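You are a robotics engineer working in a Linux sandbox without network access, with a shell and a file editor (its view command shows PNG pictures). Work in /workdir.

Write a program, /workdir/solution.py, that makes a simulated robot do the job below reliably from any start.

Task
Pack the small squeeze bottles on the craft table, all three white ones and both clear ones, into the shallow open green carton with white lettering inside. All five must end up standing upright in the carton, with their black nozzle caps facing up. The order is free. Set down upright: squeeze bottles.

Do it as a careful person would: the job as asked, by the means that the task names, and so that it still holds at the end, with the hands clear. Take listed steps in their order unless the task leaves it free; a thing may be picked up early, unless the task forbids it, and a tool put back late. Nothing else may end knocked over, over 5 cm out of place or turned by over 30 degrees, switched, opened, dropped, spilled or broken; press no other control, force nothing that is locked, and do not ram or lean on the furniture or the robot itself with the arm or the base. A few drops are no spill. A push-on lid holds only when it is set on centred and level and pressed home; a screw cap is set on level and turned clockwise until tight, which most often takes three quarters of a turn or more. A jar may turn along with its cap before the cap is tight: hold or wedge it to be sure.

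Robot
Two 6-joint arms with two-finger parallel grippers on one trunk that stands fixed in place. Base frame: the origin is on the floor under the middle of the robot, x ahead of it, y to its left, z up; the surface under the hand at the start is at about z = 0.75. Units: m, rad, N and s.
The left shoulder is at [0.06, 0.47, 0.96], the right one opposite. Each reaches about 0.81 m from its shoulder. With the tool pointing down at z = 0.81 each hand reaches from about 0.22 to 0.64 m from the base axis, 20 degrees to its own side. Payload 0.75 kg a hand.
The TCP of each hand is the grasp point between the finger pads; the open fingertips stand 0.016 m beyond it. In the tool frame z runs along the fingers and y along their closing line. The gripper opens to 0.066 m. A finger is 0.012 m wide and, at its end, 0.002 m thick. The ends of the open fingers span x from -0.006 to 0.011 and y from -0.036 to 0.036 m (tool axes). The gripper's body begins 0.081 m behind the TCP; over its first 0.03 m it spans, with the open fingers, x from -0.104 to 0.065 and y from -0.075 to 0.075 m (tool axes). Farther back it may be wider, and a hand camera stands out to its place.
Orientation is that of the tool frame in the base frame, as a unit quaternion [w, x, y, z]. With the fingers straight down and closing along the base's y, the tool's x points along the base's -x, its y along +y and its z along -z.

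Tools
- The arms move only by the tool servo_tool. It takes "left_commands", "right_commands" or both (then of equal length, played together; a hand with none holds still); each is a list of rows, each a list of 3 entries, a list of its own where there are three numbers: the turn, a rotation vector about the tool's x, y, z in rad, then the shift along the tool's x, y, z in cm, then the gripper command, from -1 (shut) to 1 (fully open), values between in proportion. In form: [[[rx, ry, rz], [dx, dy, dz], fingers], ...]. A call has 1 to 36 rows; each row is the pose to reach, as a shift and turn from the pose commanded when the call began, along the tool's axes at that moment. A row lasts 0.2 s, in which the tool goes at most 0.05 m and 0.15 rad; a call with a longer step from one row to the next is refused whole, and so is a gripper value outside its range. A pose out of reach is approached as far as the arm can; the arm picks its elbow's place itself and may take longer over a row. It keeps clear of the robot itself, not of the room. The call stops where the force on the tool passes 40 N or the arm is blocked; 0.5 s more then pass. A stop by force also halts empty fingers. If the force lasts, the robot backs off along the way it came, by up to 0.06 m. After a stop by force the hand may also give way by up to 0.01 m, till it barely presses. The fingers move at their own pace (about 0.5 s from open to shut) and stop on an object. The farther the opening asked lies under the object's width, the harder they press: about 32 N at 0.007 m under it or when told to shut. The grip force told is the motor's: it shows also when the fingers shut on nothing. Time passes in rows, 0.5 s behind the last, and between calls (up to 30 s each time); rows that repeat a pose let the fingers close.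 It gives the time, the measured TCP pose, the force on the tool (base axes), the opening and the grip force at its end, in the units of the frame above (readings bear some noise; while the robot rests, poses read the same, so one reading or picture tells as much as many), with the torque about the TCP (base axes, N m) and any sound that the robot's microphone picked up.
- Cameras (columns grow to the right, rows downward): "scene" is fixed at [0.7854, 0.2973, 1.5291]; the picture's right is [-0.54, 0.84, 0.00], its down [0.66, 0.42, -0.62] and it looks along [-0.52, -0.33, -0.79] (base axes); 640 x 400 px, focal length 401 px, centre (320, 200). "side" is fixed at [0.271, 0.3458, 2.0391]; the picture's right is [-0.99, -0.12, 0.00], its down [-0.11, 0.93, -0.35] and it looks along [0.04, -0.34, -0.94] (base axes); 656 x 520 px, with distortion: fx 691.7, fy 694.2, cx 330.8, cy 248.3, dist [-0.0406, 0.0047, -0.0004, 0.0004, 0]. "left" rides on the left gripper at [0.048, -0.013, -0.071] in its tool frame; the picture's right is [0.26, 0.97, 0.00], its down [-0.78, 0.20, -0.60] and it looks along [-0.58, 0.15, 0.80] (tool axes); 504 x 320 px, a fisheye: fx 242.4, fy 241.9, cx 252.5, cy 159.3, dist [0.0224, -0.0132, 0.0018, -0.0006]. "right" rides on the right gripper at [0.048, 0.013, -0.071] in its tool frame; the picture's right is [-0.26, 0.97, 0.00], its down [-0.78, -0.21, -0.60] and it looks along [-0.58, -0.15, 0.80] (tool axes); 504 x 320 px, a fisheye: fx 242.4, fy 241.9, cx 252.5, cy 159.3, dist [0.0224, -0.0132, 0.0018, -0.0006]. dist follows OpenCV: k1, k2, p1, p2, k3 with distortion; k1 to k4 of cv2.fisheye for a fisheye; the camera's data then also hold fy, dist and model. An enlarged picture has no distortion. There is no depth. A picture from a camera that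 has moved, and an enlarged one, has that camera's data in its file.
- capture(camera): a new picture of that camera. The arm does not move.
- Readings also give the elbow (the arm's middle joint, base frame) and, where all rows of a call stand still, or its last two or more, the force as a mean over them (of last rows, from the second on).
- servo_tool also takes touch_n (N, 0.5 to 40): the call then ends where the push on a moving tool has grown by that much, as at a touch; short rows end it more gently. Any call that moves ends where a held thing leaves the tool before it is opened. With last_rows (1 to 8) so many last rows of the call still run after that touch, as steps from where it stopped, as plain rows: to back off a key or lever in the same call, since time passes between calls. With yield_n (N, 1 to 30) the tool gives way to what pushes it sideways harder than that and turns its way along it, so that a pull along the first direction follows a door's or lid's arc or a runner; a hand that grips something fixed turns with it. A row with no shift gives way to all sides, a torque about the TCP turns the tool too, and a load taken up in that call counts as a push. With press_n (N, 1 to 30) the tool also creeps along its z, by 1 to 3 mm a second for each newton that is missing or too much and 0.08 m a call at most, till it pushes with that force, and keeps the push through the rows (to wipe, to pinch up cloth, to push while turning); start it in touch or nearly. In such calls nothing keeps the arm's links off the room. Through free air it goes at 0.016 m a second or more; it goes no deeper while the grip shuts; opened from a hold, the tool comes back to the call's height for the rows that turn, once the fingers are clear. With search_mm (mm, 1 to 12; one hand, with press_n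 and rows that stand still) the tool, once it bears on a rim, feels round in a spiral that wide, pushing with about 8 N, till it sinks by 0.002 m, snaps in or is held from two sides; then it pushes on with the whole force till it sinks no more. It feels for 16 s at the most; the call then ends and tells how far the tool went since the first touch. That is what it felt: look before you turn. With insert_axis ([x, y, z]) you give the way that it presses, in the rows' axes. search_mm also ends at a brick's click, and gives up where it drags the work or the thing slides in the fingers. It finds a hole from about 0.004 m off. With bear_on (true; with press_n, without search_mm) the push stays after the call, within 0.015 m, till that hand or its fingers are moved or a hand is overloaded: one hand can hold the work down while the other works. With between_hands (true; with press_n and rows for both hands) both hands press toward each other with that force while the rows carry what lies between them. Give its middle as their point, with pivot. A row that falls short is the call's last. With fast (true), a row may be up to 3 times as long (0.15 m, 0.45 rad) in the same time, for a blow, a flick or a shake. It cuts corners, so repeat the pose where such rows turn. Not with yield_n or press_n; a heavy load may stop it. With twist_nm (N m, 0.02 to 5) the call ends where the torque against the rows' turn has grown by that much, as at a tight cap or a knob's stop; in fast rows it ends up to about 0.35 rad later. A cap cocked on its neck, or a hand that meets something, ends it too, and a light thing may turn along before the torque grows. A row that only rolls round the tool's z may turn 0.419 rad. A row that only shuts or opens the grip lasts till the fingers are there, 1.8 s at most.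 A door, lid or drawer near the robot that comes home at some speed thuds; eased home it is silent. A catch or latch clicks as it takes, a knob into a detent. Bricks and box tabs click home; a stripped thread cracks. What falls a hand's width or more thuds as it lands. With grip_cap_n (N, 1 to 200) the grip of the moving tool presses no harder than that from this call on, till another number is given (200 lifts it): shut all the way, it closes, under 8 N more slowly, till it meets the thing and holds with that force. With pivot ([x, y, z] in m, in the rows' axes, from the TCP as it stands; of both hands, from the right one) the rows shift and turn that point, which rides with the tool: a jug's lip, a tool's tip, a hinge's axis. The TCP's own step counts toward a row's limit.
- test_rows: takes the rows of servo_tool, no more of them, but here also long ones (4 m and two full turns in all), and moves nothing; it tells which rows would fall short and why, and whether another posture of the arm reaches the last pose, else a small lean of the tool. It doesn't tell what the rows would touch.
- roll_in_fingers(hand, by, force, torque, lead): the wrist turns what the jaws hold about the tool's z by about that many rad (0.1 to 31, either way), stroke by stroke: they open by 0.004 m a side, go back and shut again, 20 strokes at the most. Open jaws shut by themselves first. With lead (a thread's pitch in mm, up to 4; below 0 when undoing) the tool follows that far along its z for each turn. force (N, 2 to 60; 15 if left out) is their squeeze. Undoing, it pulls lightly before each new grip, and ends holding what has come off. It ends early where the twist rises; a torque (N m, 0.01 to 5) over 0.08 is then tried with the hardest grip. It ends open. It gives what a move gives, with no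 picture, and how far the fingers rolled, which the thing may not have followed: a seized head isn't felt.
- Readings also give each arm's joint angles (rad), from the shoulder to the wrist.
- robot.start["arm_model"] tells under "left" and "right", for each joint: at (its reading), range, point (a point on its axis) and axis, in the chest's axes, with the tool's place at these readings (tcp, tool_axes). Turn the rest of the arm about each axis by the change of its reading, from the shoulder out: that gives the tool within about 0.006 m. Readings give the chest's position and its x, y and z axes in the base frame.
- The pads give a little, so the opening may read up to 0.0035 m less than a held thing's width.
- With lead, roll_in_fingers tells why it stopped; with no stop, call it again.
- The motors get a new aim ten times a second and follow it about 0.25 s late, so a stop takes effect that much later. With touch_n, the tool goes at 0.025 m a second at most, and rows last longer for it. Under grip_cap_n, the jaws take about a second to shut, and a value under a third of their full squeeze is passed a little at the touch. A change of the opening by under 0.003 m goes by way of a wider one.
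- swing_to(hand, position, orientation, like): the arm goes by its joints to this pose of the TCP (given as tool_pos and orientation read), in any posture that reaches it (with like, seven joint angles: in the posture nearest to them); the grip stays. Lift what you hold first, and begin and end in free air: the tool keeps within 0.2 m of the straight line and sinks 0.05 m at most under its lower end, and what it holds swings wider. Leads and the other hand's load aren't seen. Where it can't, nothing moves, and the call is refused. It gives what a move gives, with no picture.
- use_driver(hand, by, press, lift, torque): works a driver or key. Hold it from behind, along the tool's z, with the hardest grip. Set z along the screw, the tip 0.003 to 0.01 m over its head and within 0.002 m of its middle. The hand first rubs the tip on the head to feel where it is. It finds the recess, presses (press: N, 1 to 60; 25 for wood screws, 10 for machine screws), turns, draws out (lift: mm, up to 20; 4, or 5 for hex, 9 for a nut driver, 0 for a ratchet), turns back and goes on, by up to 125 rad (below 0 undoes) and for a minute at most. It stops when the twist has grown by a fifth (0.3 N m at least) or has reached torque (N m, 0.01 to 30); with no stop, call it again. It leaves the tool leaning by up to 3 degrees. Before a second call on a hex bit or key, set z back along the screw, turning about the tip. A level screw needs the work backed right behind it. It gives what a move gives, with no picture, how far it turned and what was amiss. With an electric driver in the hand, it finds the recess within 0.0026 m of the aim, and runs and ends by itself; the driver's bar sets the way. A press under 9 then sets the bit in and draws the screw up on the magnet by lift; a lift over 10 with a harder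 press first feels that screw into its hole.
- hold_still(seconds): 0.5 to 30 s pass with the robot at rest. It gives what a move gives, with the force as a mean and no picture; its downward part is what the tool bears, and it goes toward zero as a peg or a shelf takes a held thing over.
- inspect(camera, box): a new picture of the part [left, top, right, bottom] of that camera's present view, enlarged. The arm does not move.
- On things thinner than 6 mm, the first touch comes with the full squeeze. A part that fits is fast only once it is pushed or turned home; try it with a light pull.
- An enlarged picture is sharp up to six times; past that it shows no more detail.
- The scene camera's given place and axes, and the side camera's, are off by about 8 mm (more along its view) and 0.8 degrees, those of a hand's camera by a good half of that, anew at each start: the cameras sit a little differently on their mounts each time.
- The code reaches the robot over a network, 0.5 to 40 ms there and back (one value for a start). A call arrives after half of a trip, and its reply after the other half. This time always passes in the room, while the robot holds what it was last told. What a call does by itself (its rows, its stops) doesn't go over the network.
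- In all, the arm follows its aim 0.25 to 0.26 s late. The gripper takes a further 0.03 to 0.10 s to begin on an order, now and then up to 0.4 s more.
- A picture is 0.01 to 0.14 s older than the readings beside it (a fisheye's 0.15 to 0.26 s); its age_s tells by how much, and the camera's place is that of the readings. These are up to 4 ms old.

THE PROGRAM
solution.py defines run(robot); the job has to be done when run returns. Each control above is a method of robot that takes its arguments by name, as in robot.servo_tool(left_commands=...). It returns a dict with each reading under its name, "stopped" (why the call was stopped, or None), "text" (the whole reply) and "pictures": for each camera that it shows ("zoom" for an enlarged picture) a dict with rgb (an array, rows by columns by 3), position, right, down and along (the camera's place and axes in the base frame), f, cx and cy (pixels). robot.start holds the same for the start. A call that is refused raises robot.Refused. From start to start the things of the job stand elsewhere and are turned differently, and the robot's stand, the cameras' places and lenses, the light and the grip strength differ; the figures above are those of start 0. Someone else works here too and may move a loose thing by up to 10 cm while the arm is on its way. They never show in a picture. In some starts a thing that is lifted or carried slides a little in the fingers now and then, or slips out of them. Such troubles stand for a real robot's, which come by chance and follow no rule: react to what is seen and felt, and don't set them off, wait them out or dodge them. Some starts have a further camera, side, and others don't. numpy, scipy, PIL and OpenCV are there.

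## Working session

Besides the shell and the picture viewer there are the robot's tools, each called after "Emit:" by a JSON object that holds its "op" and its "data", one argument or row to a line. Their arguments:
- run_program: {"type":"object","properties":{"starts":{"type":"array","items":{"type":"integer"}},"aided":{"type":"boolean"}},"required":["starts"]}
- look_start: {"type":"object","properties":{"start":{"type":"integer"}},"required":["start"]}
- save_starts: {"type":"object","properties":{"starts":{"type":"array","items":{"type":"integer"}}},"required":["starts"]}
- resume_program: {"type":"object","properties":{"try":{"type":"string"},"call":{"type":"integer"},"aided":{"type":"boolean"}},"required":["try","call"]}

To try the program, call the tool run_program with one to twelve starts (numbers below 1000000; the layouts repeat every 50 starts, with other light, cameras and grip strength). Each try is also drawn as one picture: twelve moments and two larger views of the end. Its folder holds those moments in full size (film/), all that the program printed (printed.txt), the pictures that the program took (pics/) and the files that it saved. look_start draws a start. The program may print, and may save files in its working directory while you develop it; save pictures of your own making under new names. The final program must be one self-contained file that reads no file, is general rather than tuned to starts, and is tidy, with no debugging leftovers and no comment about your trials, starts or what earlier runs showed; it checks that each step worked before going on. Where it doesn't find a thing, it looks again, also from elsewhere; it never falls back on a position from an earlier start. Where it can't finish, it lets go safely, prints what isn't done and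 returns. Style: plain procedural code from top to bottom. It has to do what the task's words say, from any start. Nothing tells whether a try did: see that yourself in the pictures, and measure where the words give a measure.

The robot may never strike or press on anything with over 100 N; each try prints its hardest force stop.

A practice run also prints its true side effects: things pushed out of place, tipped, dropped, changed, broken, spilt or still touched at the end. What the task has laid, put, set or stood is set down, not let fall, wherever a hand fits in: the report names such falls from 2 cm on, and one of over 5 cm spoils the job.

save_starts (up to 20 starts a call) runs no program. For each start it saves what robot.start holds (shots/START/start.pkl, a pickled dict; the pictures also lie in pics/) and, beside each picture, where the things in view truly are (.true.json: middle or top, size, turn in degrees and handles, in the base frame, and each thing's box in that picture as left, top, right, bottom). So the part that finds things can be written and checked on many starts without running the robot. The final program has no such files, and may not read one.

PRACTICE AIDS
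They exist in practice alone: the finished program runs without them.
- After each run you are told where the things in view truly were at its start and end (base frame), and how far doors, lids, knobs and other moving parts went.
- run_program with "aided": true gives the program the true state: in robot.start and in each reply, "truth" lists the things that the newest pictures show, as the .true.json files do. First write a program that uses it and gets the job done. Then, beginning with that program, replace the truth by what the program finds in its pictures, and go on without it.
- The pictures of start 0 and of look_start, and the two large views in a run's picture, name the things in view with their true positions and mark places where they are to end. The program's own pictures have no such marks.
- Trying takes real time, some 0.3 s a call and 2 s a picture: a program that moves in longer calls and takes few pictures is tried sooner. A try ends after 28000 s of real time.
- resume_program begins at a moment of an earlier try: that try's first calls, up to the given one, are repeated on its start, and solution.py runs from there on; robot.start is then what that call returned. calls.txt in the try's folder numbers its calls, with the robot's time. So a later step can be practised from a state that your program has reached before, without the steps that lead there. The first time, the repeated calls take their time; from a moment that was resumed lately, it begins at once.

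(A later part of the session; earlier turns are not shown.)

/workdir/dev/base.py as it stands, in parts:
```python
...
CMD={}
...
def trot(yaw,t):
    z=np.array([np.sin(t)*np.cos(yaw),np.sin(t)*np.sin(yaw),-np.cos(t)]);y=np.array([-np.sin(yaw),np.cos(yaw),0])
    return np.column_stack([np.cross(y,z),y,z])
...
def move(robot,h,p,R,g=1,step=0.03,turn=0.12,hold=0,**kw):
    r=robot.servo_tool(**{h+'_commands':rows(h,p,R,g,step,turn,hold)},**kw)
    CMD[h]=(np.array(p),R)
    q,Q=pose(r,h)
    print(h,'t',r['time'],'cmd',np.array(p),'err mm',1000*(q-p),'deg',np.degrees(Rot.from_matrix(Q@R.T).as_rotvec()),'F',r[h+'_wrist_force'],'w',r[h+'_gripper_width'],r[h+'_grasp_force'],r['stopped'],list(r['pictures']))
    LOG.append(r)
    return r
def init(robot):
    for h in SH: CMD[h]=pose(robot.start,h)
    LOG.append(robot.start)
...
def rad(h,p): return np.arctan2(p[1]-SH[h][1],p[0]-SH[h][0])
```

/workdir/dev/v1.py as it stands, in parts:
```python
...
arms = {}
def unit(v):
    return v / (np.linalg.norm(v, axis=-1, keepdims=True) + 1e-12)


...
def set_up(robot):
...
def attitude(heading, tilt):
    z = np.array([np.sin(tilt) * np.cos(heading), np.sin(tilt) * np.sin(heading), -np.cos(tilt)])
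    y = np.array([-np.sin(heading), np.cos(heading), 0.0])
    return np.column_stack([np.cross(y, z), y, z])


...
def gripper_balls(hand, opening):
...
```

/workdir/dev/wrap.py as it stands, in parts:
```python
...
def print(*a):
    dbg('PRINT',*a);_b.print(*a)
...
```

Emit:
{"op": "run_program", "data": {
  "starts": [0],
  "aided": true
}}

```text
start 0: the program ran to its end; ended at 226 s after 209 calls; force stops 0; side effects: dropper tipped; picture: runs/004_start0/film.png
truly, at the start (base frame, m): white squeeze bottle middle [0.418, -0.248, 0.794], turned -172.0 degrees; green paint carton middle [0.548, 0.026, 0.768], turned 95.0 degrees; clear squeeze bottle middle [0.414, 0.125, 0.794], turned -29.0 degrees; white squeeze bottle middle [0.277, -0.226, 0.794], turned 92.0 degrees; white squeeze bottle middle [0.31, 0.067, 0.794], turned 116.0 degrees; clear squeeze bottle middle [0.42, -0.159, 0.794], turned 145.0 degrees; nozzle cap middle [0.418, -0.248, 0.85], turned -172.0 degrees; nozzle cap middle [0.42, -0.159, 0.85], turned 145.0 degrees; nozzle cap middle [0.31, 0.067, 0.85], turned 116.0 degrees; nozzle cap middle [0.277, -0.226, 0.85], turned 92.0 degrees; nozzle cap middle [0.414, 0.125, 0.85], turned -29.0 degrees; spare palette middle [0.555, -0.315, 0.756], turned 180.0 degrees; dial middle [0.5, -0.47, 0.798], turned to 0.0 degrees (shut 0.0, open 355.0); kitchen timer middle [0.5, -0.47, 0.767], turned -90.0 degrees; bottle cap middle [0.673, -0.464, 0.945], turned 170.0 degrees; green soda bottle middle [0.673, -0.464, 0.849], turned 170.0 degrees
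truly, at the end (base frame, m): white squeeze bottle middle [0.523, -0.054, 0.818], turned -161.0 degrees; green paint carton middle [0.549, 0.026, 0.768], turned 95.0 degrees; clear squeeze bottle middle [0.578, 0.094, 0.818], turned -20.0 degrees; white squeeze bottle middle [0.601, -0.043, 0.818], turned 83.0 degrees; white squeeze bottle middle [0.509, 0.088, 0.818], turned 149.0 degrees; clear squeeze bottle middle [0.481, -0.15, 0.767], turned 106.0 degrees; dial middle [0.5, -0.47, 0.798], turned to 0.0 degrees (shut 0.0, open 355.0); kitchen timer middle [0.5, -0.47, 0.767], turned -90.0 degrees; stoneware jar middle [0.505, -0.62, 0.802], turned -180.0 degrees; bottle cap middle [0.673, -0.464, 0.945], turned 170.0 degrees; mug lid middle [0.633, -0.626, 0.88], turned -180.0 degrees
truly, parts that move: dial turns from 0 (shut) to 355 (open) degrees: 0 at the start, 0 to 0 on the way, 0 at the end
```

```bash
cd /workdir; d=$(ls -d runs/* | tail -1); head -62 $d/dbg.txt | cut -c1-210
```

```text
   0.0 #1 mount left [-0.0003 -0.0003 -0.0039] 0.73801875
   0.0 #1 mount right [-0.0011  0.0014 -0.0036] 0.6764065
   3.6 #2 move left [0.2602 0.4899 1.0601] err [ 2.5  1.  -2.1] F [ 9.5 -0.5  5.1] w 0.0661 0.1
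   6.3 #3 move right [ 0.2602 -0.4901  1.0601] err [ 2.9 -0.3 -2.3] F [10.   0.1  3.3] w 0.0659 0.1
   6.3 #5 truth [0.548  0.026  1.6581] [([0.418, -0.248, 0.794], 0, 0.75), ([0.414, 0.125, 0.794], 0, 0.75), ([0.277, -0.226, 0.794], 0, 0.75), ([0.31, 0.067, 0.794], 0, 0.75), ([0.42, -0.159, 0.794], 0, 0.75)]
   6.3 #5 plan 6.044 {'hand': 'left', 'foot': array([0.414, 0.125, 0.75 ]), 'slot': array([0.5758, 0.0987, 0.768 ]), 'tilt': np.float64(0.4886921905584123), 'cost': (np.float64(0.4776401142255591), np.float64(0
  12.1 #6 move left [0.3677 0.1701 0.98  ] err [-2.2  4.3  3.1] F [-8.6  8.9 -2.1] w 0.0602 0.1
  13.6 #7 move left [0.3677 0.1701 0.925 ] err [ 1.8 -0.   8.8] F [ 1.1 -0.7  6.9] w 0.0602 0
  14.6 #9 look 0.075 foot [0.4163 0.1331 0.7408] axis [-0.5028 -2.7204] 0.7321 tcp [0.3692 0.1702 0.9325]
  14.6 #9 target [0.3872 0.1507 0.8676] foot [0.4146 0.124  0.7424]
  16.4 #10 move left [0.3872 0.1507 0.8676] err [-1.2  1.7  3.7] F [-6.9 10.2  2.3] w 0.0602 0
  17.4 #12 look 0.035 foot [0.4125 0.1261 0.7455] axis [ 3.4137 -0.9293] 0.7906 tcp [0.3868 0.1515 0.8714]
  17.4 #12 target [0.4025 0.1386 0.8353] foot [0.4164 0.125  0.7453]
  18.7 #13 move left [0.4025 0.1386 0.8353] err [-3.7 -0.1  3.7] F [-8.6  9.4  4. ] w 0.0602 0
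  19.7 #15 look 0 foot [0.4135 0.1267 0.7472] axis [ 2.6275 -0.5319] 0.8241 tcp [0.3996 0.138  0.839 ]
  19.7 #15 target [0.4144 0.1282 0.8062] foot [0.4165 0.1261 0.7472]
  20.9 #16 move left [0.4144 0.1282 0.8062] err [-3.4 -0.5  3.1] F [-9.5  7.4  5.2] w 0.0602 0
  21.6 #17 move left [0.4177 0.1287 0.803 ] err [-3.1 -0.9  3.6] F [-9.8  7.8  4.6] w 0.0602 0
  22.7 #19 look 0 foot [0.4142 0.1272 0.7481] axis [ 2.1171 -0.602 ] 0.7918 tcp [0.4149 0.1275 0.8067]
  22.7 #19 target [0.4145 0.1286 0.807 ] foot [0.4166 0.1265 0.748 ]
  25.7 #20 move left [0.4177 0.1287 0.803 ] err [-1.2 -1.7  4.4] F [-6.9  5.5  3.6] w 0.0348 19
  26.7 #22 held [29.6  0.  51.4] [-13.2   0.3 -23.2] axis [ 1.5026 -0.5125] 0.8197 w 0.0348 footz 0.7481
  30.1 #23 move left [0.4177 0.1287 0.98  ] err [ -1.2   0.8 -15.3] F [ -0.3  -0.3 -10. ] w 0.0348 18.8
  31.1 #25 held [29.  -0.5 51.6] [-13.2   0.6 -23.3] axis [ 3.0175 -1.168 ] 0.8178 w 0.0348 footz 0.9063
  33.7 #26 move left [0.5772 0.0983 0.97  ] err [-2.  -1.8  1.2] F [-23.4  17.9  -6.5] w 0.0348 18.4
  33.7 #28 truth [0.548  0.026  1.6581] [([0.418, -0.248, 0.794], 0, 0.75), ([0.573, 0.094, 0.958], 1, 0.913), ([0.277, -0.226, 0.794], 0, 0.75), ([0.31, 0.067, 0.794], 0, 0.75), ([0.42, -0.159, 0.794], 0, 0.75
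  34.8 #30 held [29.  -0.5 51.6] [-12.9   0.4 -23.5] axis [1.661 0.178] 0.809 w 0.0348 footz 0.9116
  37.2 #31 move left [0.5772 0.0983 0.8572] err [ 0.  -3.   6.8] F [ 4.1 -2.3  5.5] w 0.0348 19
  37.9 #32 move left [0.5772 0.1013 0.8504] err [-1.5 -4.   6.3] F [ 4.2 -3.2  4.5] w 0.0348 18.6
  38.9 #34 held [29.3 -0.6 51.4] [-12.9   0.5 -23.5] axis [1.5428 0.2584] 0.8033 w 0.0348 footz 0.7968
  39.9 #35 move left [0.5772 0.1013 0.8434] err [-1.6 -3.8  6.1] F [ 3.7 -2.3  4.1] w 0.0348 18.8
  39.9 #35 down 6.5 foot [0.5738 0.098  0.7903]
  40.9 #36 move left [0.5772 0.1013 0.8364] err [-1.2 -4.1  6.2] F [ 2.5 -2.8  5.2] w 0.0348 19.1
  40.9 #36 down 6.9 foot [0.5742 0.0977 0.7834]
  41.8 #37 move left [0.5772 0.1013 0.8294] err [-0.7 -4.3  5.9] F [ 3.8 -3.   4.8] w 0.0348 19.1
  41.8 #37 down 7.3 foot [0.5747 0.0975 0.7761]
  42.7 #38 move left [0.5772 0.1013 0.8224] err [ 0.  -4.5  9.1] F [ 2.7 -2.4  7.9] w 0.0348 19.1
  42.7 #38 down 3.8 foot [0.5754 0.0973 0.7723]
  43.6 #39 move left [0.5772 0.1013 0.8154] err [ 1.7 -5.6 15.4] F [ 0.   0.3 10.3] w 0.0348 18.8
  43.6 #39 down 0.7 foot [0.5771 0.0962 0.7716]
  44.6 #41 held [31.7 -0.5 50.2] [-14.8   0.5 -22.1] axis [ 3.3823 -1.0631] 0.7881 w 0.0348 footz 0.7714
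  46.3 #42 move left [0.5772 0.1013 0.8154] err [-0.6 -4.4  5.8] F [-4.7  1.9  3. ] w 0.0477 0.1
  49.0 #43 move left [0.5318 0.1291 0.94  ] err [  1.7   0.3 -16. ] F [ 17.  -11.8  -2.7] w 0.0477 0
  51.0 #46 move left [0.5318 0.1291 0.98  ] err [ -0.5   2.  -21.1] F [ 0.6 -0.1 -7.7] w 0.0477 0
  54.7 #47 move left [0.2602 0.4899 1.0601] err [ 3.1  0.3 -2.9] F [11.3 -0.7  3.3] w 0.066 0
  54.7 #49 truth [0.548  0.026  1.6581] [([0.418, -0.248, 0.794], 0, 0.75), ([0.578, 0.094, 0.818], 0, 0.774), ([0.277, -0.226, 0.794], 0, 0.75), ([0.31, 0.067, 0.794], 0, 0.75), ([0.42, -0.159, 0.794], 0, 0.75
  54.7 #49 plan 5.089 {'hand': 'right', 'foot': array([ 0.277, -0.226,  0.75 ]), 'slot': array([ 0.588 , -0.0408,  0.768 ]), 'tilt': np.float64(0.6283185307179586), 'cost': (np.float64(0.7895683520871486), np.f
  59.4 #50 move right [ 0.2177 -0.2928  0.98  ] err [-0.  -0.9  5.4] F [-1.8 -3.6  7.4] w 0.06 0.1
  60.9 #51 move right [ 0.2177 -0.2928  0.925 ] err [1.4 0.6 4.8] F [ 0.7 -3.5  8.8] w 0.06 0
  62.0 #53 look 0.075 foot [ 0.2832 -0.2131  0.7567] axis [-2.1313 -1.8658] 0.8644 tcp [ 0.219  -0.2923  0.9294]
  62.0 #53 target [ 0.2443 -0.2552  0.8711] foot [ 0.2767 -0.2188  0.7519]
  63.7 #54 move right [ 0.2443 -0.2552  0.8711] err [-1.  -4.9 11.9] F [-3.7  0.1  5.3] w 0.06 0.2
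  64.5 #55 move right [ 0.2454 -0.2503  0.8591] err [-2.1 -9.4 21.5] F [-4.3 -2.1  4.7] w 0.06 0.1
  65.5 #57 look 0.035 foot [ 0.2642 -0.2144  0.7582] axis [ 2.4532 -0.5773] 0.8741 tcp [ 0.2433 -0.2594  0.8808]
  65.5 #57 target [ 0.2503 -0.2339  0.8449] foot [ 0.2671 -0.2151  0.7581]
  66.4 #58 move right [ 0.2503 -0.2339  0.8449] err [ -7.3 -25.   34.5] F [-5.6 -1.3  5. ] w 0.06 0
  67.1 #59 move right [ 0.2503 -0.2339  0.8449] err [ -7.4 -23.7  32.7] F [-6.8 -1.9  3.5] w 0.06 0.1
  67.9 #60 move right [ 0.2503 -0.2339  0.8449] err [ -7.4 -23.3  31.7] F [-7.5 -2.   3.5] w 0.06 0.2
  68.9 #62 look 0 foot [ 0.2613 -0.2135  0.758 ] axis [ 3.269  -0.3629] 0.8762 tcp [ 0.2429 -0.2571  0.8766]
  68.9 #62 target [ 0.262  -0.2174  0.8163] foot [ 0.2651 -0.2139  0.7579]
  69.7 #63 move right [ 0.262  -0.2174  0.8163] err [-19.  -39.6  60.4] F [-5.9 -1.8  3.6] w 0.06 0.1
  70.4 #64 move right [ 0.262  -0.2174  0.8163] err [-19.5 -39.5  58.1] F [-8.4 -7.4  1.2] w 0.06 0
```

```bash
cd /workdir; cat > dev/lg.py <<'E'
import pickle,cv2,glob,numpy as np
np.set_printoptions(precision=4, suppress=True, linewidth=200)
def load(run):
    d=run if '/' in run else sorted(glob.glob(f'/workdir/runs/*{run}'))[-1]
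    L=pickle.load(open(d+'/log.pkl','rb'))
    for e in L:
        for p in e['pictures'].values(): p['rgb']=cv2.imdecode(p['rgb'],1)
    return L
STD=('time','left_','right_','chest','left joints','right joints')
def notes(L):
    for i,e in enumerate(L):
        x=[l for l in e['text'].split('\n') if not l.startswith(STD) and l!='taken' and 'times; it has' not in l]
        if x or e['stopped']: print(i+1,e.get('time'),e['call'],e['stopped'],' | '.join(x)[:260])
if __name__=='__main__':
    import sys; notes(load(sys.argv[1]))
E
python3 dev/lg.py 004_start0 | head -20;  d=runs/004_start0; sed -n '63,400p' $d/dbg.txt | grep -E 'held|plan|truth|STOP' | sed 's/np.float64//g' | cut -c1-250 | awk 'NR<12 || NR>20' | head -40
```

```text
54 63.7 servo_tool None right hand out of reach, approached as far as the arm can: row 5 (row 5: the arm can't take that pose from this posture; short by 0.003 m and 0.0 rad)
55 64.5 servo_tool None right hand out of reach, approached as far as the arm can: row 1 (row 1: the arm can't take that pose from this posture; short by 0.011 m and 0.0 rad)
58 66.4 servo_tool None right hand out of reach, approached as far as the arm can: row 1 (row 1: the arm can't take that pose from this posture; short by 0.01 m and 0.0 rad)
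59 67.1 servo_tool None right hand out of reach, approached as far as the arm can: row 1 (row 1: the arm can't take that pose from this posture; short by 0.005 m and 0.0 rad)
60 67.9 servo_tool None right hand out of reach, approached as far as the arm can: row 1 (row 1: the arm can't take that pose from this posture; short by 0.005 m and 0.0 rad)
63 69.7 servo_tool None right hand out of reach, approached as far as the arm can: row 1 (row 1: the arm can't take that pose from this posture; short by 0.005 m and 0.0 rad)
64 70.4 servo_tool None right hand out of reach, approached as far as the arm can: row 1 (row 1: the arm can't take that pose from this posture; short by 0.005 m and 0.0 rad)
65 71.2 servo_tool None right hand out of reach, approached as far as the arm can: row 1 (row 1: the arm can't take that pose from this posture; short by 0.005 m and 0.0 rad)
68 73.0 servo_tool None right hand out of reach, approached as far as the arm can: row 1 (row 1: the arm can't take that pose from this posture; short by 0.005 m and 0.0 rad)
69 73.7 servo_tool None right hand out of reach, approached as far as the arm can: row 1 (row 1: the arm can't take that pose from this posture; short by 0.004 m and 0.0 rad)
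70 74.5 servo_tool None right hand out of reach, approached as far as the arm can: row 1 (row 1: the arm can't take that pose from this posture; short by 0.005 m and 0.0 rad)
85 96.0 servo_tool None right hand out of reach, approached as far as the arm can: row 5 (row 5: the arm can't take that pose from this posture; short by 0.005 m and 0.0 rad)
88 97.8 servo_tool None right hand out of reach, approached as far as the arm can: row 1 (row 1: the arm can't take that pose from this posture; short by 0.007 m and 0.0 rad)
89 98.6 servo_tool None right hand out of reach, approached as far as the arm can: row 1 (row 1: the arm can't take that pose from this posture; short by 0.005 m and 0.0 rad)
99 108.9 servo_tool None right hand out of reach, approached as far as the arm can: row 6 (row 6: the arm can't take that pose from this posture; short by 0.016 m and 0.0 rad)
102 112.6 servo_tool None right hand out of reach, approached as far as the arm can: row 8 (row 8: joint 4, 6 at its end (1 is at the shoulder); short by 0.01 m and 0.017 rad)
  79.2 #73 held [ 37.1  14.8 134.5] [-26.   12.3  76.1] axis [9.073  7.4209] 0.5531 w 0 footz 0.7439
  82.9 #76 held [ 29.3   5.4 136.4] [-25.2  -6.1  70.9] axis [ 8.834  -1.7568] 0.3008 w 0 footz 0.8454
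  87.0 #80 truth [0.548  0.026  1.6581] [([0.418, -0.248, 0.794], 0, 0.75), ([0.578, 0.094, 0.818], 0, 0.774), ([0.277, -0.226, 0.794], 0, 0.75), ([0.31, 0.067, 0.794], 0, 0.75), ([0.42, -0.159, 0.794], 0, 0.75)]
  87.0 #80 plan 5.089 {'hand': 'right', 'foot': array([ 0.277, -0.226,  0.75 ]), 'slot': array([ 0.588 , -0.0408,  0.768 ]), 'tilt': (0.6283185307179586), 'cost': ((0.7895683520871486), (1.0982150019026538))}
 107.0 #98 held [32.7  0.4 47.3] [-19.1  -0.9 -21.3] axis [1.3232 0.2966] 0.6724 w 0.0343 footz 0.759
 109.9 #101 held [32.7  0.9 47.3] [-18.9  -0.8 -21.5] axis [2.5373 0.7354] 0.7204 w 0.0343 footz 0.807
 112.6 #104 truth [0.548  0.026  1.6581] [([0.418, -0.248, 0.794], 0, 0.75), ([0.578, 0.094, 0.818], 0, 0.774), ([0.377, -0.166, 0.888], 1, 0.843), ([0.31, 0.067, 0.794], 0, 0.75), ([0.42, -0.159, 0.794], 0, 0.75)]
 113.7 #106 held [37.1  1.5 44.1] [-18.   -0.6 -21.9] axis [3.1642 2.0072] 0.6963 w 0.0343 footz 0.8515
 119.4 #109 held [34.   1.1 46.3] [-18.5  -0.7 -21.8] axis [2.1312 0.2845] 0.7315 w 0.0343 footz 0.795
 123.3 #114 held [34.4  1.3 46. ] [-18.9  -0.7 -21.5] axis [2.1464 0.2   ] 0.7279 w 0.034 footz 0.7829
 133.4 #122 truth [0.548  0.026  1.6581] [([0.418, -0.248, 0.794], 0, 0.75), ([0.578, 0.094, 0.818], 0, 0.774), ([0.601, -0.043, 0.818], 0, 0.774), ([0.31, 0.067, 0.794], 0, 0.75), ([0.481, -0.15, 0.767], 91, 0.744)]
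 198.4 #184 held [21.2 -0.4 55.5] [ -8.3   0.1 -25.3] axis [0.281  0.5595] 0.8262 w 0.0343 footz 0.7487
 202.8 #187 held [20.   0.7 56. ] [ -8.    0.6 -25.3] axis [ 0.2817 -0.5266] 0.8536 w 0.0344 footz 0.9078
 205.4 #190 truth [0.549  0.026  1.6581] [([0.523, -0.053, 0.818], 0, 0.774), ([0.578, 0.094, 0.818], 0, 0.774), ([0.601, -0.043, 0.818], 0, 0.774), ([0.502, 0.088, 0.957], 1, 0.913), ([0.481, -0.15, 0.767], 91, 0.744)]
 206.5 #192 held [22.  -0.3 54.6] [ -7.1  -0.  -26.3] axis [0.2048 0.8412] 0.8121 w 0.0344 footz 0.9124
 210.7 #196 held [21.5 -0.2 54.8] [ -7.4   0.  -26.2] axis [-0.2324  1.1209] 0.8122 w 0.0344 footz 0.797
 215.5 #202 held [22.  -0.5 55.1] [ -8.4   0.1 -25.3] axis [0.4654 1.1095] 0.7911 w 0.0344 footz 0.7729
 226.2 #210 truth [0.549  0.026  1.6581] [([0.523, -0.054, 0.818], 0, 0.774), ([0.578, 0.094, 0.818], 0, 0.774), ([0.601, -0.043, 0.818], 0, 0.774), ([0.509, 0.088, 0.818], 0, 0.774), ([0.481, -0.15, 0.767], 91, 0.744)]
```

View /workdir/runs/004_start0/film.png

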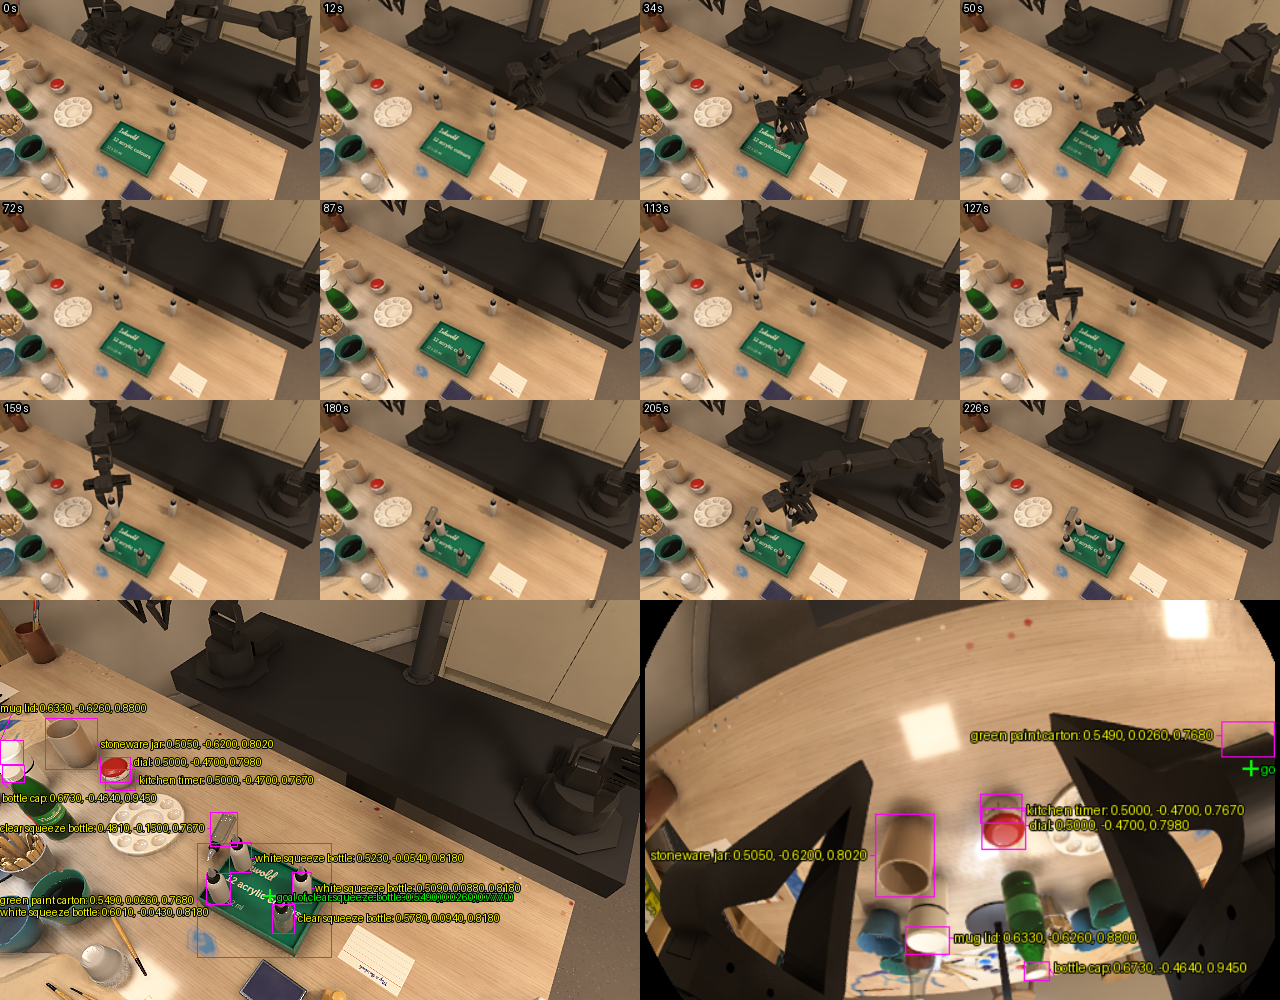

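```bash
cd /workdir; python3 - <<'E'
import sys; sys.path.insert(0,'dev')
from lg import *
L=load('004_start0')
for i in (50,53,54,63,84,88,98,101): print(i+1,L[i]['right_tool_pos'],L[i]['right_joint angles'],L[i]['right_elbow'],list(L[i].keys())[-8:] if i==53 else '')
E
cat dev/base.py > solution.py; cat >> solution.py <<'E'
def run(robot):
    init(robot)
    move(robot,'right',[0.26,-0.49,1.06],trot(0,0))
    move(robot,'left',[0.26,0.49,1.06],trot(0,0))
    rng=np.random.default_rng(0);out=[]
    h='right';p0,R0=CMD[h]
    for i in range(420):
        p=np.array([rng.uniform(0.18,0.42),rng.uniform(-0.5,0.1),0.80]);t=rng.uniform(0,1.0);y=rad(h,p)+rng.uniform(-1.6,1.6)
        R=trot(y,t)
        W=[np.r_[p[:2],0.98]]+[np.r_[p[:2],z] for z in np.arange(0.95,0.755,-0.01)]
        rws=[[list(Rot.from_matrix(R0.T@R).as_rotvec()),list(100*R0.T@(w-p0)),0.8] for w in W]
        try: r=robot.test_rows(right_commands=rws);tx=r['text']
        except robot.Refused as e: tx='REFUSED '+str(e)
        out.append((p,y,t,tx))
    print(r.keys())
    pickle.dump(out,open('reach.pkl','wb'))
E
```

```text
51 [0.2191, -0.2922, 0.9298] [0.841, -0.7, 0.0, 2.751, 0.0, 0.445, -0.003] [-0.0399, -0.5788, 1.2256] 
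54 [0.2433, -0.2601, 0.883] [0.867, -0.349, 0.0, 2.763, -0.412, 0.049, 0.428] [0.0294, -0.5062, 1.2602] ['right hand out of reach, approached as far as the arm can', "right joints allow a turn about the tool's z of", 'chest position', 'chest axes', 'truth', 'pictures', 'call', 'args']
55 [0.2433, -0.2597, 0.8806] [0.867, -0.335, 0.0, 2.763, -0.476, 0.04, 0.49] [0.0316, -0.5023, 1.2646] 
64 [0.2425, -0.2569, 0.8744] [0.869, -0.302, 0.0, 2.763, -0.616, 0.016, 0.628] [0.0381, -0.495, 1.2655] 
85 [0.2408, -0.2618, 0.879] [0.86, -0.34, 0.0, 2.775, -0.229, 0.03, 0.25] [0.0311, -0.5021, 1.2627] 
89 [0.2425, -0.2589, 0.8767] [0.859, -0.318, 0.0, 2.77, -0.269, 0.01, 0.29] [0.0369, -0.4949, 1.2651] 
99 [0.2671, -0.2222, 0.8641] [0.885, -0.117, 0.0, 2.63, 0.442, -0.035, -0.41] [0.0758, -0.4495, 1.2642] 
102 [0.3693, -0.1594, 0.9091] [0.792, 0.072, 0.0, 2.192, -0.059, 0.192, 0.054] [0.1172, -0.4114, 1.2571] 
```

Emit:
{"op": "run_program", "data": {
  "starts": [0],
  "aided": true
}}

```text
start 0: the program ran to its end; ended at 13 s after 422 calls; force stops 0; side effects: none; picture: runs/005_start0/film.png
truly, at the start (base frame, m): white squeeze bottle middle [0.418, -0.248, 0.794], turned -172.0 degrees; green paint carton middle [0.548, 0.026, 0.768], turned 95.0 degrees; clear squeeze bottle middle [0.414, 0.125, 0.794], turned -29.0 degrees; white squeeze bottle middle [0.277, -0.226, 0.794], turned 92.0 degrees; white squeeze bottle middle [0.31, 0.067, 0.794], turned 116.0 degrees; clear squeeze bottle middle [0.42, -0.159, 0.794], turned 145.0 degrees; nozzle cap middle [0.418, -0.248, 0.85], turned -172.0 degrees; nozzle cap middle [0.42, -0.159, 0.85], turned 145.0 degrees; nozzle cap middle [0.31, 0.067, 0.85], turned 116.0 degrees; nozzle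 cap middle [0.277, -0.226, 0.85], turned 92.0 degrees; nozzle cap middle [0.414, 0.125, 0.85], turned -29.0 degrees; spare palette middle [0.555, -0.315, 0.756], turned 180.0 degrees; dial middle [0.5, -0.47, 0.798], turned to 0.0 degrees (shut 0.0, open 355.0); kitchen timer middle [0.5, -0.47, 0.767], turned -90.0 degrees; bottle cap middle [0.673, -0.464, 0.945], turned 170.0 degrees; green soda bottle middle [0.673, -0.464, 0.849], turned 170.0 degrees
truly, at the end (base frame, m): white squeeze bottle middle [0.418, -0.248, 0.794], turned -172.0 degrees; green paint carton middle [0.548, 0.026, 0.768], turned 95.0 degrees; clear squeeze bottle middle [0.414, 0.125, 0.794], turned -29.0 degrees; white squeeze bottle middle [0.277, -0.226, 0.794], turned 92.0 degrees; white squeeze bottle middle [0.31, 0.067, 0.794], turned 116.0 degrees; clear squeeze bottle middle [0.42, -0.159, 0.794], turned 145.0 degrees; nozzle cap middle [0.277, -0.226, 0.85], turned 92.0 degrees; dial middle [0.5, -0.47, 0.798], turned to 0.0 degrees (shut 0.0, open 355.0); nozzle cap middle [0.418, -0.248, 0.85], turned -172.0 degrees; kitchen timer middle [0.5, -0.47, 0.767], turned -90.0 degrees; stoneware jar middle [0.505, -0.62, 0.802], turned -180.0 degrees; nozzle cap middle [0.42, -0.159, 0.85], turned 145.0 degrees; bottle cap middle [0.673, -0.464, 0.945], turned 170.0 degrees; mug lid middle [0.633, -0.626, 0.88], turned -180.0 degrees; nozzle cap middle [0.414, 0.125, 0.85], turned -29.0 degrees
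truly, parts that move: dial turns from 0 (shut) to 355 (open) degrees: 0 at the start, 0 to 0 on the way, 0 at the end
right t 2.7 cmd [ 0.26 -0.49  1.06] err mm [ 2.3  0.  -1.9] deg [0.4584 0.3438 0.1146] F [10.3, -0.1, 3.2] w 0.0659 0.1 None []
left t 6.3 cmd [0.26 0.49 1.06] err mm [ 3.4 -0.5 -2.1] deg [-0.9167  0.2292 -0.1146] F [9.4, 1.0, 2.6] w 0.0661 0.2 None []
dict_keys(['stopped', 'text', 'right hand would fall short', 'truth', 'pictures'])
```

```bash
cd /workdir; python3 - <<'E'
import pickle,glob,re,collections,numpy as np
O=pickle.load(open(sorted(glob.glob('runs/*/reach.pkl'))[-1],'rb'))
C=collections.Counter(re.sub(r'(\d+, )*-?\d+(\.\d+)?','N',o[3]) for o in O)
for k,v in C.most_common(): print(v,k)
E
```

```text
266 every row is in reach
69 right hand would fall short: row N (row N: the arm would meet the robot's body; short by N m and N rad; no clear posture reaches the last pose from here)
48 right hand would fall short: row N (row N: the arm would meet the robot's body; short by N m and N rad; no clear posture reaches the last pose from here; it does with the tool turned by [N, N, N] rad about the base axes)
11 right hand would fall short: row N (row N: joint N at its end (N is at the shoulder); short by N m and N rad; another posture of the arm reaches the last pose)
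6 right hand would fall short: row N (row N: joint N at its end (N is at the shoulder); short by N m and N rad; no clear posture reaches the last pose from here; it does with the tool turned by [N, N, N] rad about the base axes)
5 right hand would fall short: row N (row N: the arm can't take that pose from this posture; short by N m and N rad; another posture of the arm reaches the last pose)
5 right hand would fall short: row N (row N: the arm is stretched; short by N m and N rad; another posture of the arm reaches the last pose)
4 right hand would fall short: row N (row N: the arm is stretched; short by N m and N rad; no clear posture reaches the last pose from here; it does with the tool turned by [N, N, N] rad about the base axes)
2 right hand would fall short: row N (row N: the arm would meet the robot's body; short by N m and N rad; another posture of the arm reaches the last pose)
2 right hand would fall short: row N (row N: the arm can't take that pose from this posture; short by N m and N rad; no clear posture reaches the last pose from here; it does with the tool turned by [N, N, N] rad about the base axes)
1 right hand would fall short: row N (row N: joint N at its end (N is at the shoulder); short by N m and N rad; no clear posture reaches the last pose from here)
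1 right hand would fall short: row N (row N: the arm is stretched; short by N m and N rad; no clear posture reaches the last pose from here)
```

```bash
cd /workdir; cat > t7.py <<'E'
import sys,pickle,glob,re; sys.path.insert(0,'dev')
import v1 as S, numpy as np
np.set_printoptions(precision=3,suppress=True,linewidth=200)
S.dbg=lambda *a:None
class R: pass
r=R();r.start=pickle.load(open('shots/0/start.pkl','rb'));S.set_up(r)
O=pickle.load(open(sorted(glob.glob('runs/*/reach.pkl'))[-1],'rb'))
balls=S.gripper_balls('right',0.06);Z=[0.98]+list(np.arange(0.95,0.755,-0.01));sh=S.arms['right']['shoulder']
def wrist(p,R):
    w=p-0.2*R[:,2]-sh;d=np.linalg.norm(w);u=w/d;n=S.unit(S.UP-u*u[2])
    a=(0.306**2-0.3**2+d*d)/(2*d);e=a*u+np.sqrt(max(0.306**2-a*a,0))*n
    f=S.unit(w-e);side=S.unit(np.cross(S.UP,w));c=np.cross(f,R[:,2])
    return np.arccos(f@R[:,2]),np.arctan2(c@np.cross(f,side),c@side),d
ok=[];bad=[]
for p,y,t,tx in O:
    R=S.attitude(y,t);m=re.search(r'\(row (\d+): ([^;]*);',tx)
    k=int(m[1])-1 if m else 21
    B=lambda z:np.c_[np.r_[p[:2],z]+balls[:,:3]@R.T,balls[:,3]]
    if k>0: ok.append(B(Z[k-1]))
    if m and 'body' in m[2]: bad.append(B(Z[k]))
    elif m and 'stretched' not in m[2]: print(m[2][:22],k,p[:2],'t %.2f'%t,np.array(wrist(np.r_[p[:2],Z[k]],R)))
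ok=np.array(ok);bad=np.array(bad)
def gap(B,x0,z0,rb,zb):
    g=np.hypot(np.maximum(B[...,0]-x0,0),np.maximum(B[...,2]-z0,0))-B[...,3]
    return g.min(-1)
res=[]
for x0 in np.arange(0.14,0.24,0.005):
  for z0 in np.arange(0.78,0.9,0.005):
    a,b=gap(ok,x0,z0,0,0),gap(bad,x0,z0,0,0)
    for m in (0,0.005,0.01,0.02): res.append(((a<m).sum()+2*(b>m).sum(),x0,z0,m,(a<m).sum(),(b>m).sum()))
res.sort();print(np.array(res[:5]))
_,x0,z0,m,_,_=res[0];b=gap(bad,x0,z0,0,0)
for B,g in zip(bad,b):
    if g>m+0.005: print('%.3f'%g,B[0,:3],B[-1,:3],'base dist %.3f'%(np.hypot(B[:,0]-.06,B[:,1]+.47)-B[:,3]).min())
E
python3 t7.py
```

```text
the arm can't take tha 6 [ 0.353 -0.49 ] t 0.76 [0.053 1.41  0.178]
joint 6 at its end (1  14 [ 0.263 -0.242] t 0.97 [0.935 2.711 0.15 ]
joint 6 at its end (1  12 [ 0.306 -0.447] t 0.98 [0.988 2.498 0.093]
joint 6 at its end (1  20 [ 0.342 -0.309] t 0.71 [ 0.645 -2.911  0.201]
joint 6 at its end (1  16 [ 0.347 -0.383] t 0.97 [0.959 2.083 0.187]
the arm can't take tha 19 [ 0.374 -0.486] t 0.37 [ 0.041 -1.634  0.241]
the arm can't take tha 7 [ 0.395 -0.224] t 0.76 [ 0.05  -1.792  0.289]
the arm can't take tha 14 [ 0.256 -0.274] t 0.49 [ 0.065 -1.793  0.186]
joint 6 at its end (1  18 [ 0.413 -0.457] t 0.78 [ 0.621 -2.983  0.216]
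joint 6 at its end (1  13 [ 0.251 -0.248] t 0.96 [ 0.908 -2.831  0.133]
the arm can't take tha 9 [ 0.26  -0.353] t 0.73 [ 0.126 -1.868  0.116]
joint 6 at its end (1  18 [ 0.361 -0.239] t 0.98 [ 0.923 -2.723  0.232]
joint 6 at its end (1  19 [ 0.3   -0.381] t 0.93 [ 0.931 -1.485  0.222]
joint 6 at its end (1  17 [ 0.304 -0.263] t 0.79 [ 0.681 -2.914  0.182]
joint 6 at its end (1  20 [ 0.257 -0.407] t 0.99 [1.011 1.013 0.252]
joint 6 at its end (1  14 [ 0.283 -0.321] t 0.98 [ 0.982 -2.182  0.14 ]
joint 6 at its end (1  14 [ 0.273 -0.325] t 0.97 [0.976 2.101 0.135]
the arm can't take tha 14 [ 0.385 -0.286] t 0.57 [0.026 2.825 0.268]
joint 6 at its end (1  15 [ 0.376 -0.419] t 0.87 [0.741 3.012 0.169]
joint 6 at its end (1  19 [ 0.383 -0.499] t 0.89 [ 0.869 -2.198  0.216]
the arm can't take tha 20 [ 0.389 -0.333] t 0.41 [0.015 2.083 0.278]
joint 6 at its end (1  16 [ 0.321 -0.405] t 1.00 [0.996 1.771 0.186]
joint 6 at its end (1  16 [ 0.257 -0.272] t 0.90 [0.896 2.2   0.16 ]
joint 6 at its end (1  18 [ 0.318 -0.474] t 0.78 [ 0.772 -2.068  0.164]
joint 6 at its end (1  16 [ 0.266 -0.335] t 0.73 [0.683 2.716 0.118]
[[111.      0.175   0.825   0.     41.     35.   ]
 [117.      0.17    0.82    0.005  35.     41.   ]
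 [118.      0.17    0.815   0.01   50.     34.   ]
 [120.      0.175   0.82    0.005  58.     31.   ]
 [121.      0.165   0.815   0.01   23.     49.   ]]
0.108 [ 0.217 -0.441  0.939] [ 0.101 -0.515  1.107] base dist 0.016
0.067 [ 0.171 -0.51   0.898] [ 0.15  -0.39   1.077] base dist 0.032
0.059 [ 0.185 -0.418  0.892] [ 0.047 -0.307  1.017] base dist 0.054
0.011 [ 0.276 -0.401  0.82 ] [ 0.225 -0.536  0.981] base dist 0.088
0.038 [ 0.187 -0.479  0.868] [ 0.151 -0.37   1.052] base dist 0.048
0.069 [ 0.231 -0.321  0.902] [ 0.086 -0.418  1.03 ] base dist 0.013
0.027 [ 0.194 -0.421  0.857] [ 0.101 -0.406  1.053] base dist 0.031
0.027 [ 0.218 -0.394  0.856] [ 0.174 -0.435  1.064] base dist 0.060
0.053 [ 0.233 -0.375  0.881] [ 0.083 -0.423  1.028] base dist 0.007
0.028 [ 0.187 -0.525  0.857] [ 0.147 -0.467  1.061] base dist 0.042
0.049 [ 0.25  -0.447  0.88 ] [ 0.179 -0.577  1.038] base dist 0.061
0.018 [ 0.245 -0.521  0.832] [ 0.171 -0.363  0.96 ] base dist 0.081
0.048 [ 0.235 -0.519  0.859] [ 0.124 -0.441  1.028] base dist 0.025
0.033 [ 0.275 -0.53   0.818] [ 0.171 -0.518  1.007] base dist 0.076
0.018 [ 0.232 -0.338  0.851] [ 0.231 -0.496  0.999] base dist 0.078
0.050 [ 0.283 -0.504  0.882] [ 0.105 -0.482  1.004] base dist 0.002
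0.110 [ 0.246 -0.46   0.942] [ 0.09  -0.55   1.063] base dist 0.028
0.109 [ 0.204 -0.387  0.941] [ 0.037 -0.396  1.079] base dist 0.032
0.114 [ 0.215 -0.503  0.941] [ 0.075 -0.422  1.085] base dist 0.005
0.138 [ 0.221 -0.43   0.971] [ 0.105 -0.542  1.115] base dist 0.013
0.017 [ 0.222 -0.34   0.848] [ 0.228 -0.456  1.031] base dist 0.079
0.057 [ 0.168 -0.498  0.886] [ 0.185 -0.444  1.095] base dist 0.046
0.035 [ 0.204 -0.483  0.858] [ 0.135 -0.41   1.049] base dist 0.051
0.139 [ 0.19  -0.451  0.971] [ 0.04  -0.398  1.118] base dist 0.014
0.087 [ 0.26  -0.503  0.923] [ 0.093 -0.429  1.039] base dist 0.008
0.020 [ 0.248 -0.351  0.851] [ 0.2  -0.51  0.99] base dist 0.068
0.038 [ 0.22  -0.304  0.871] [ 0.091 -0.403  1.014] base dist 0.029
0.068 [ 0.186 -0.506  0.898] [ 0.142 -0.403  1.083] base dist 0.036
0.039 [ 0.241 -0.357  0.872] [ 0.199 -0.524  1.003] base dist 0.061
```

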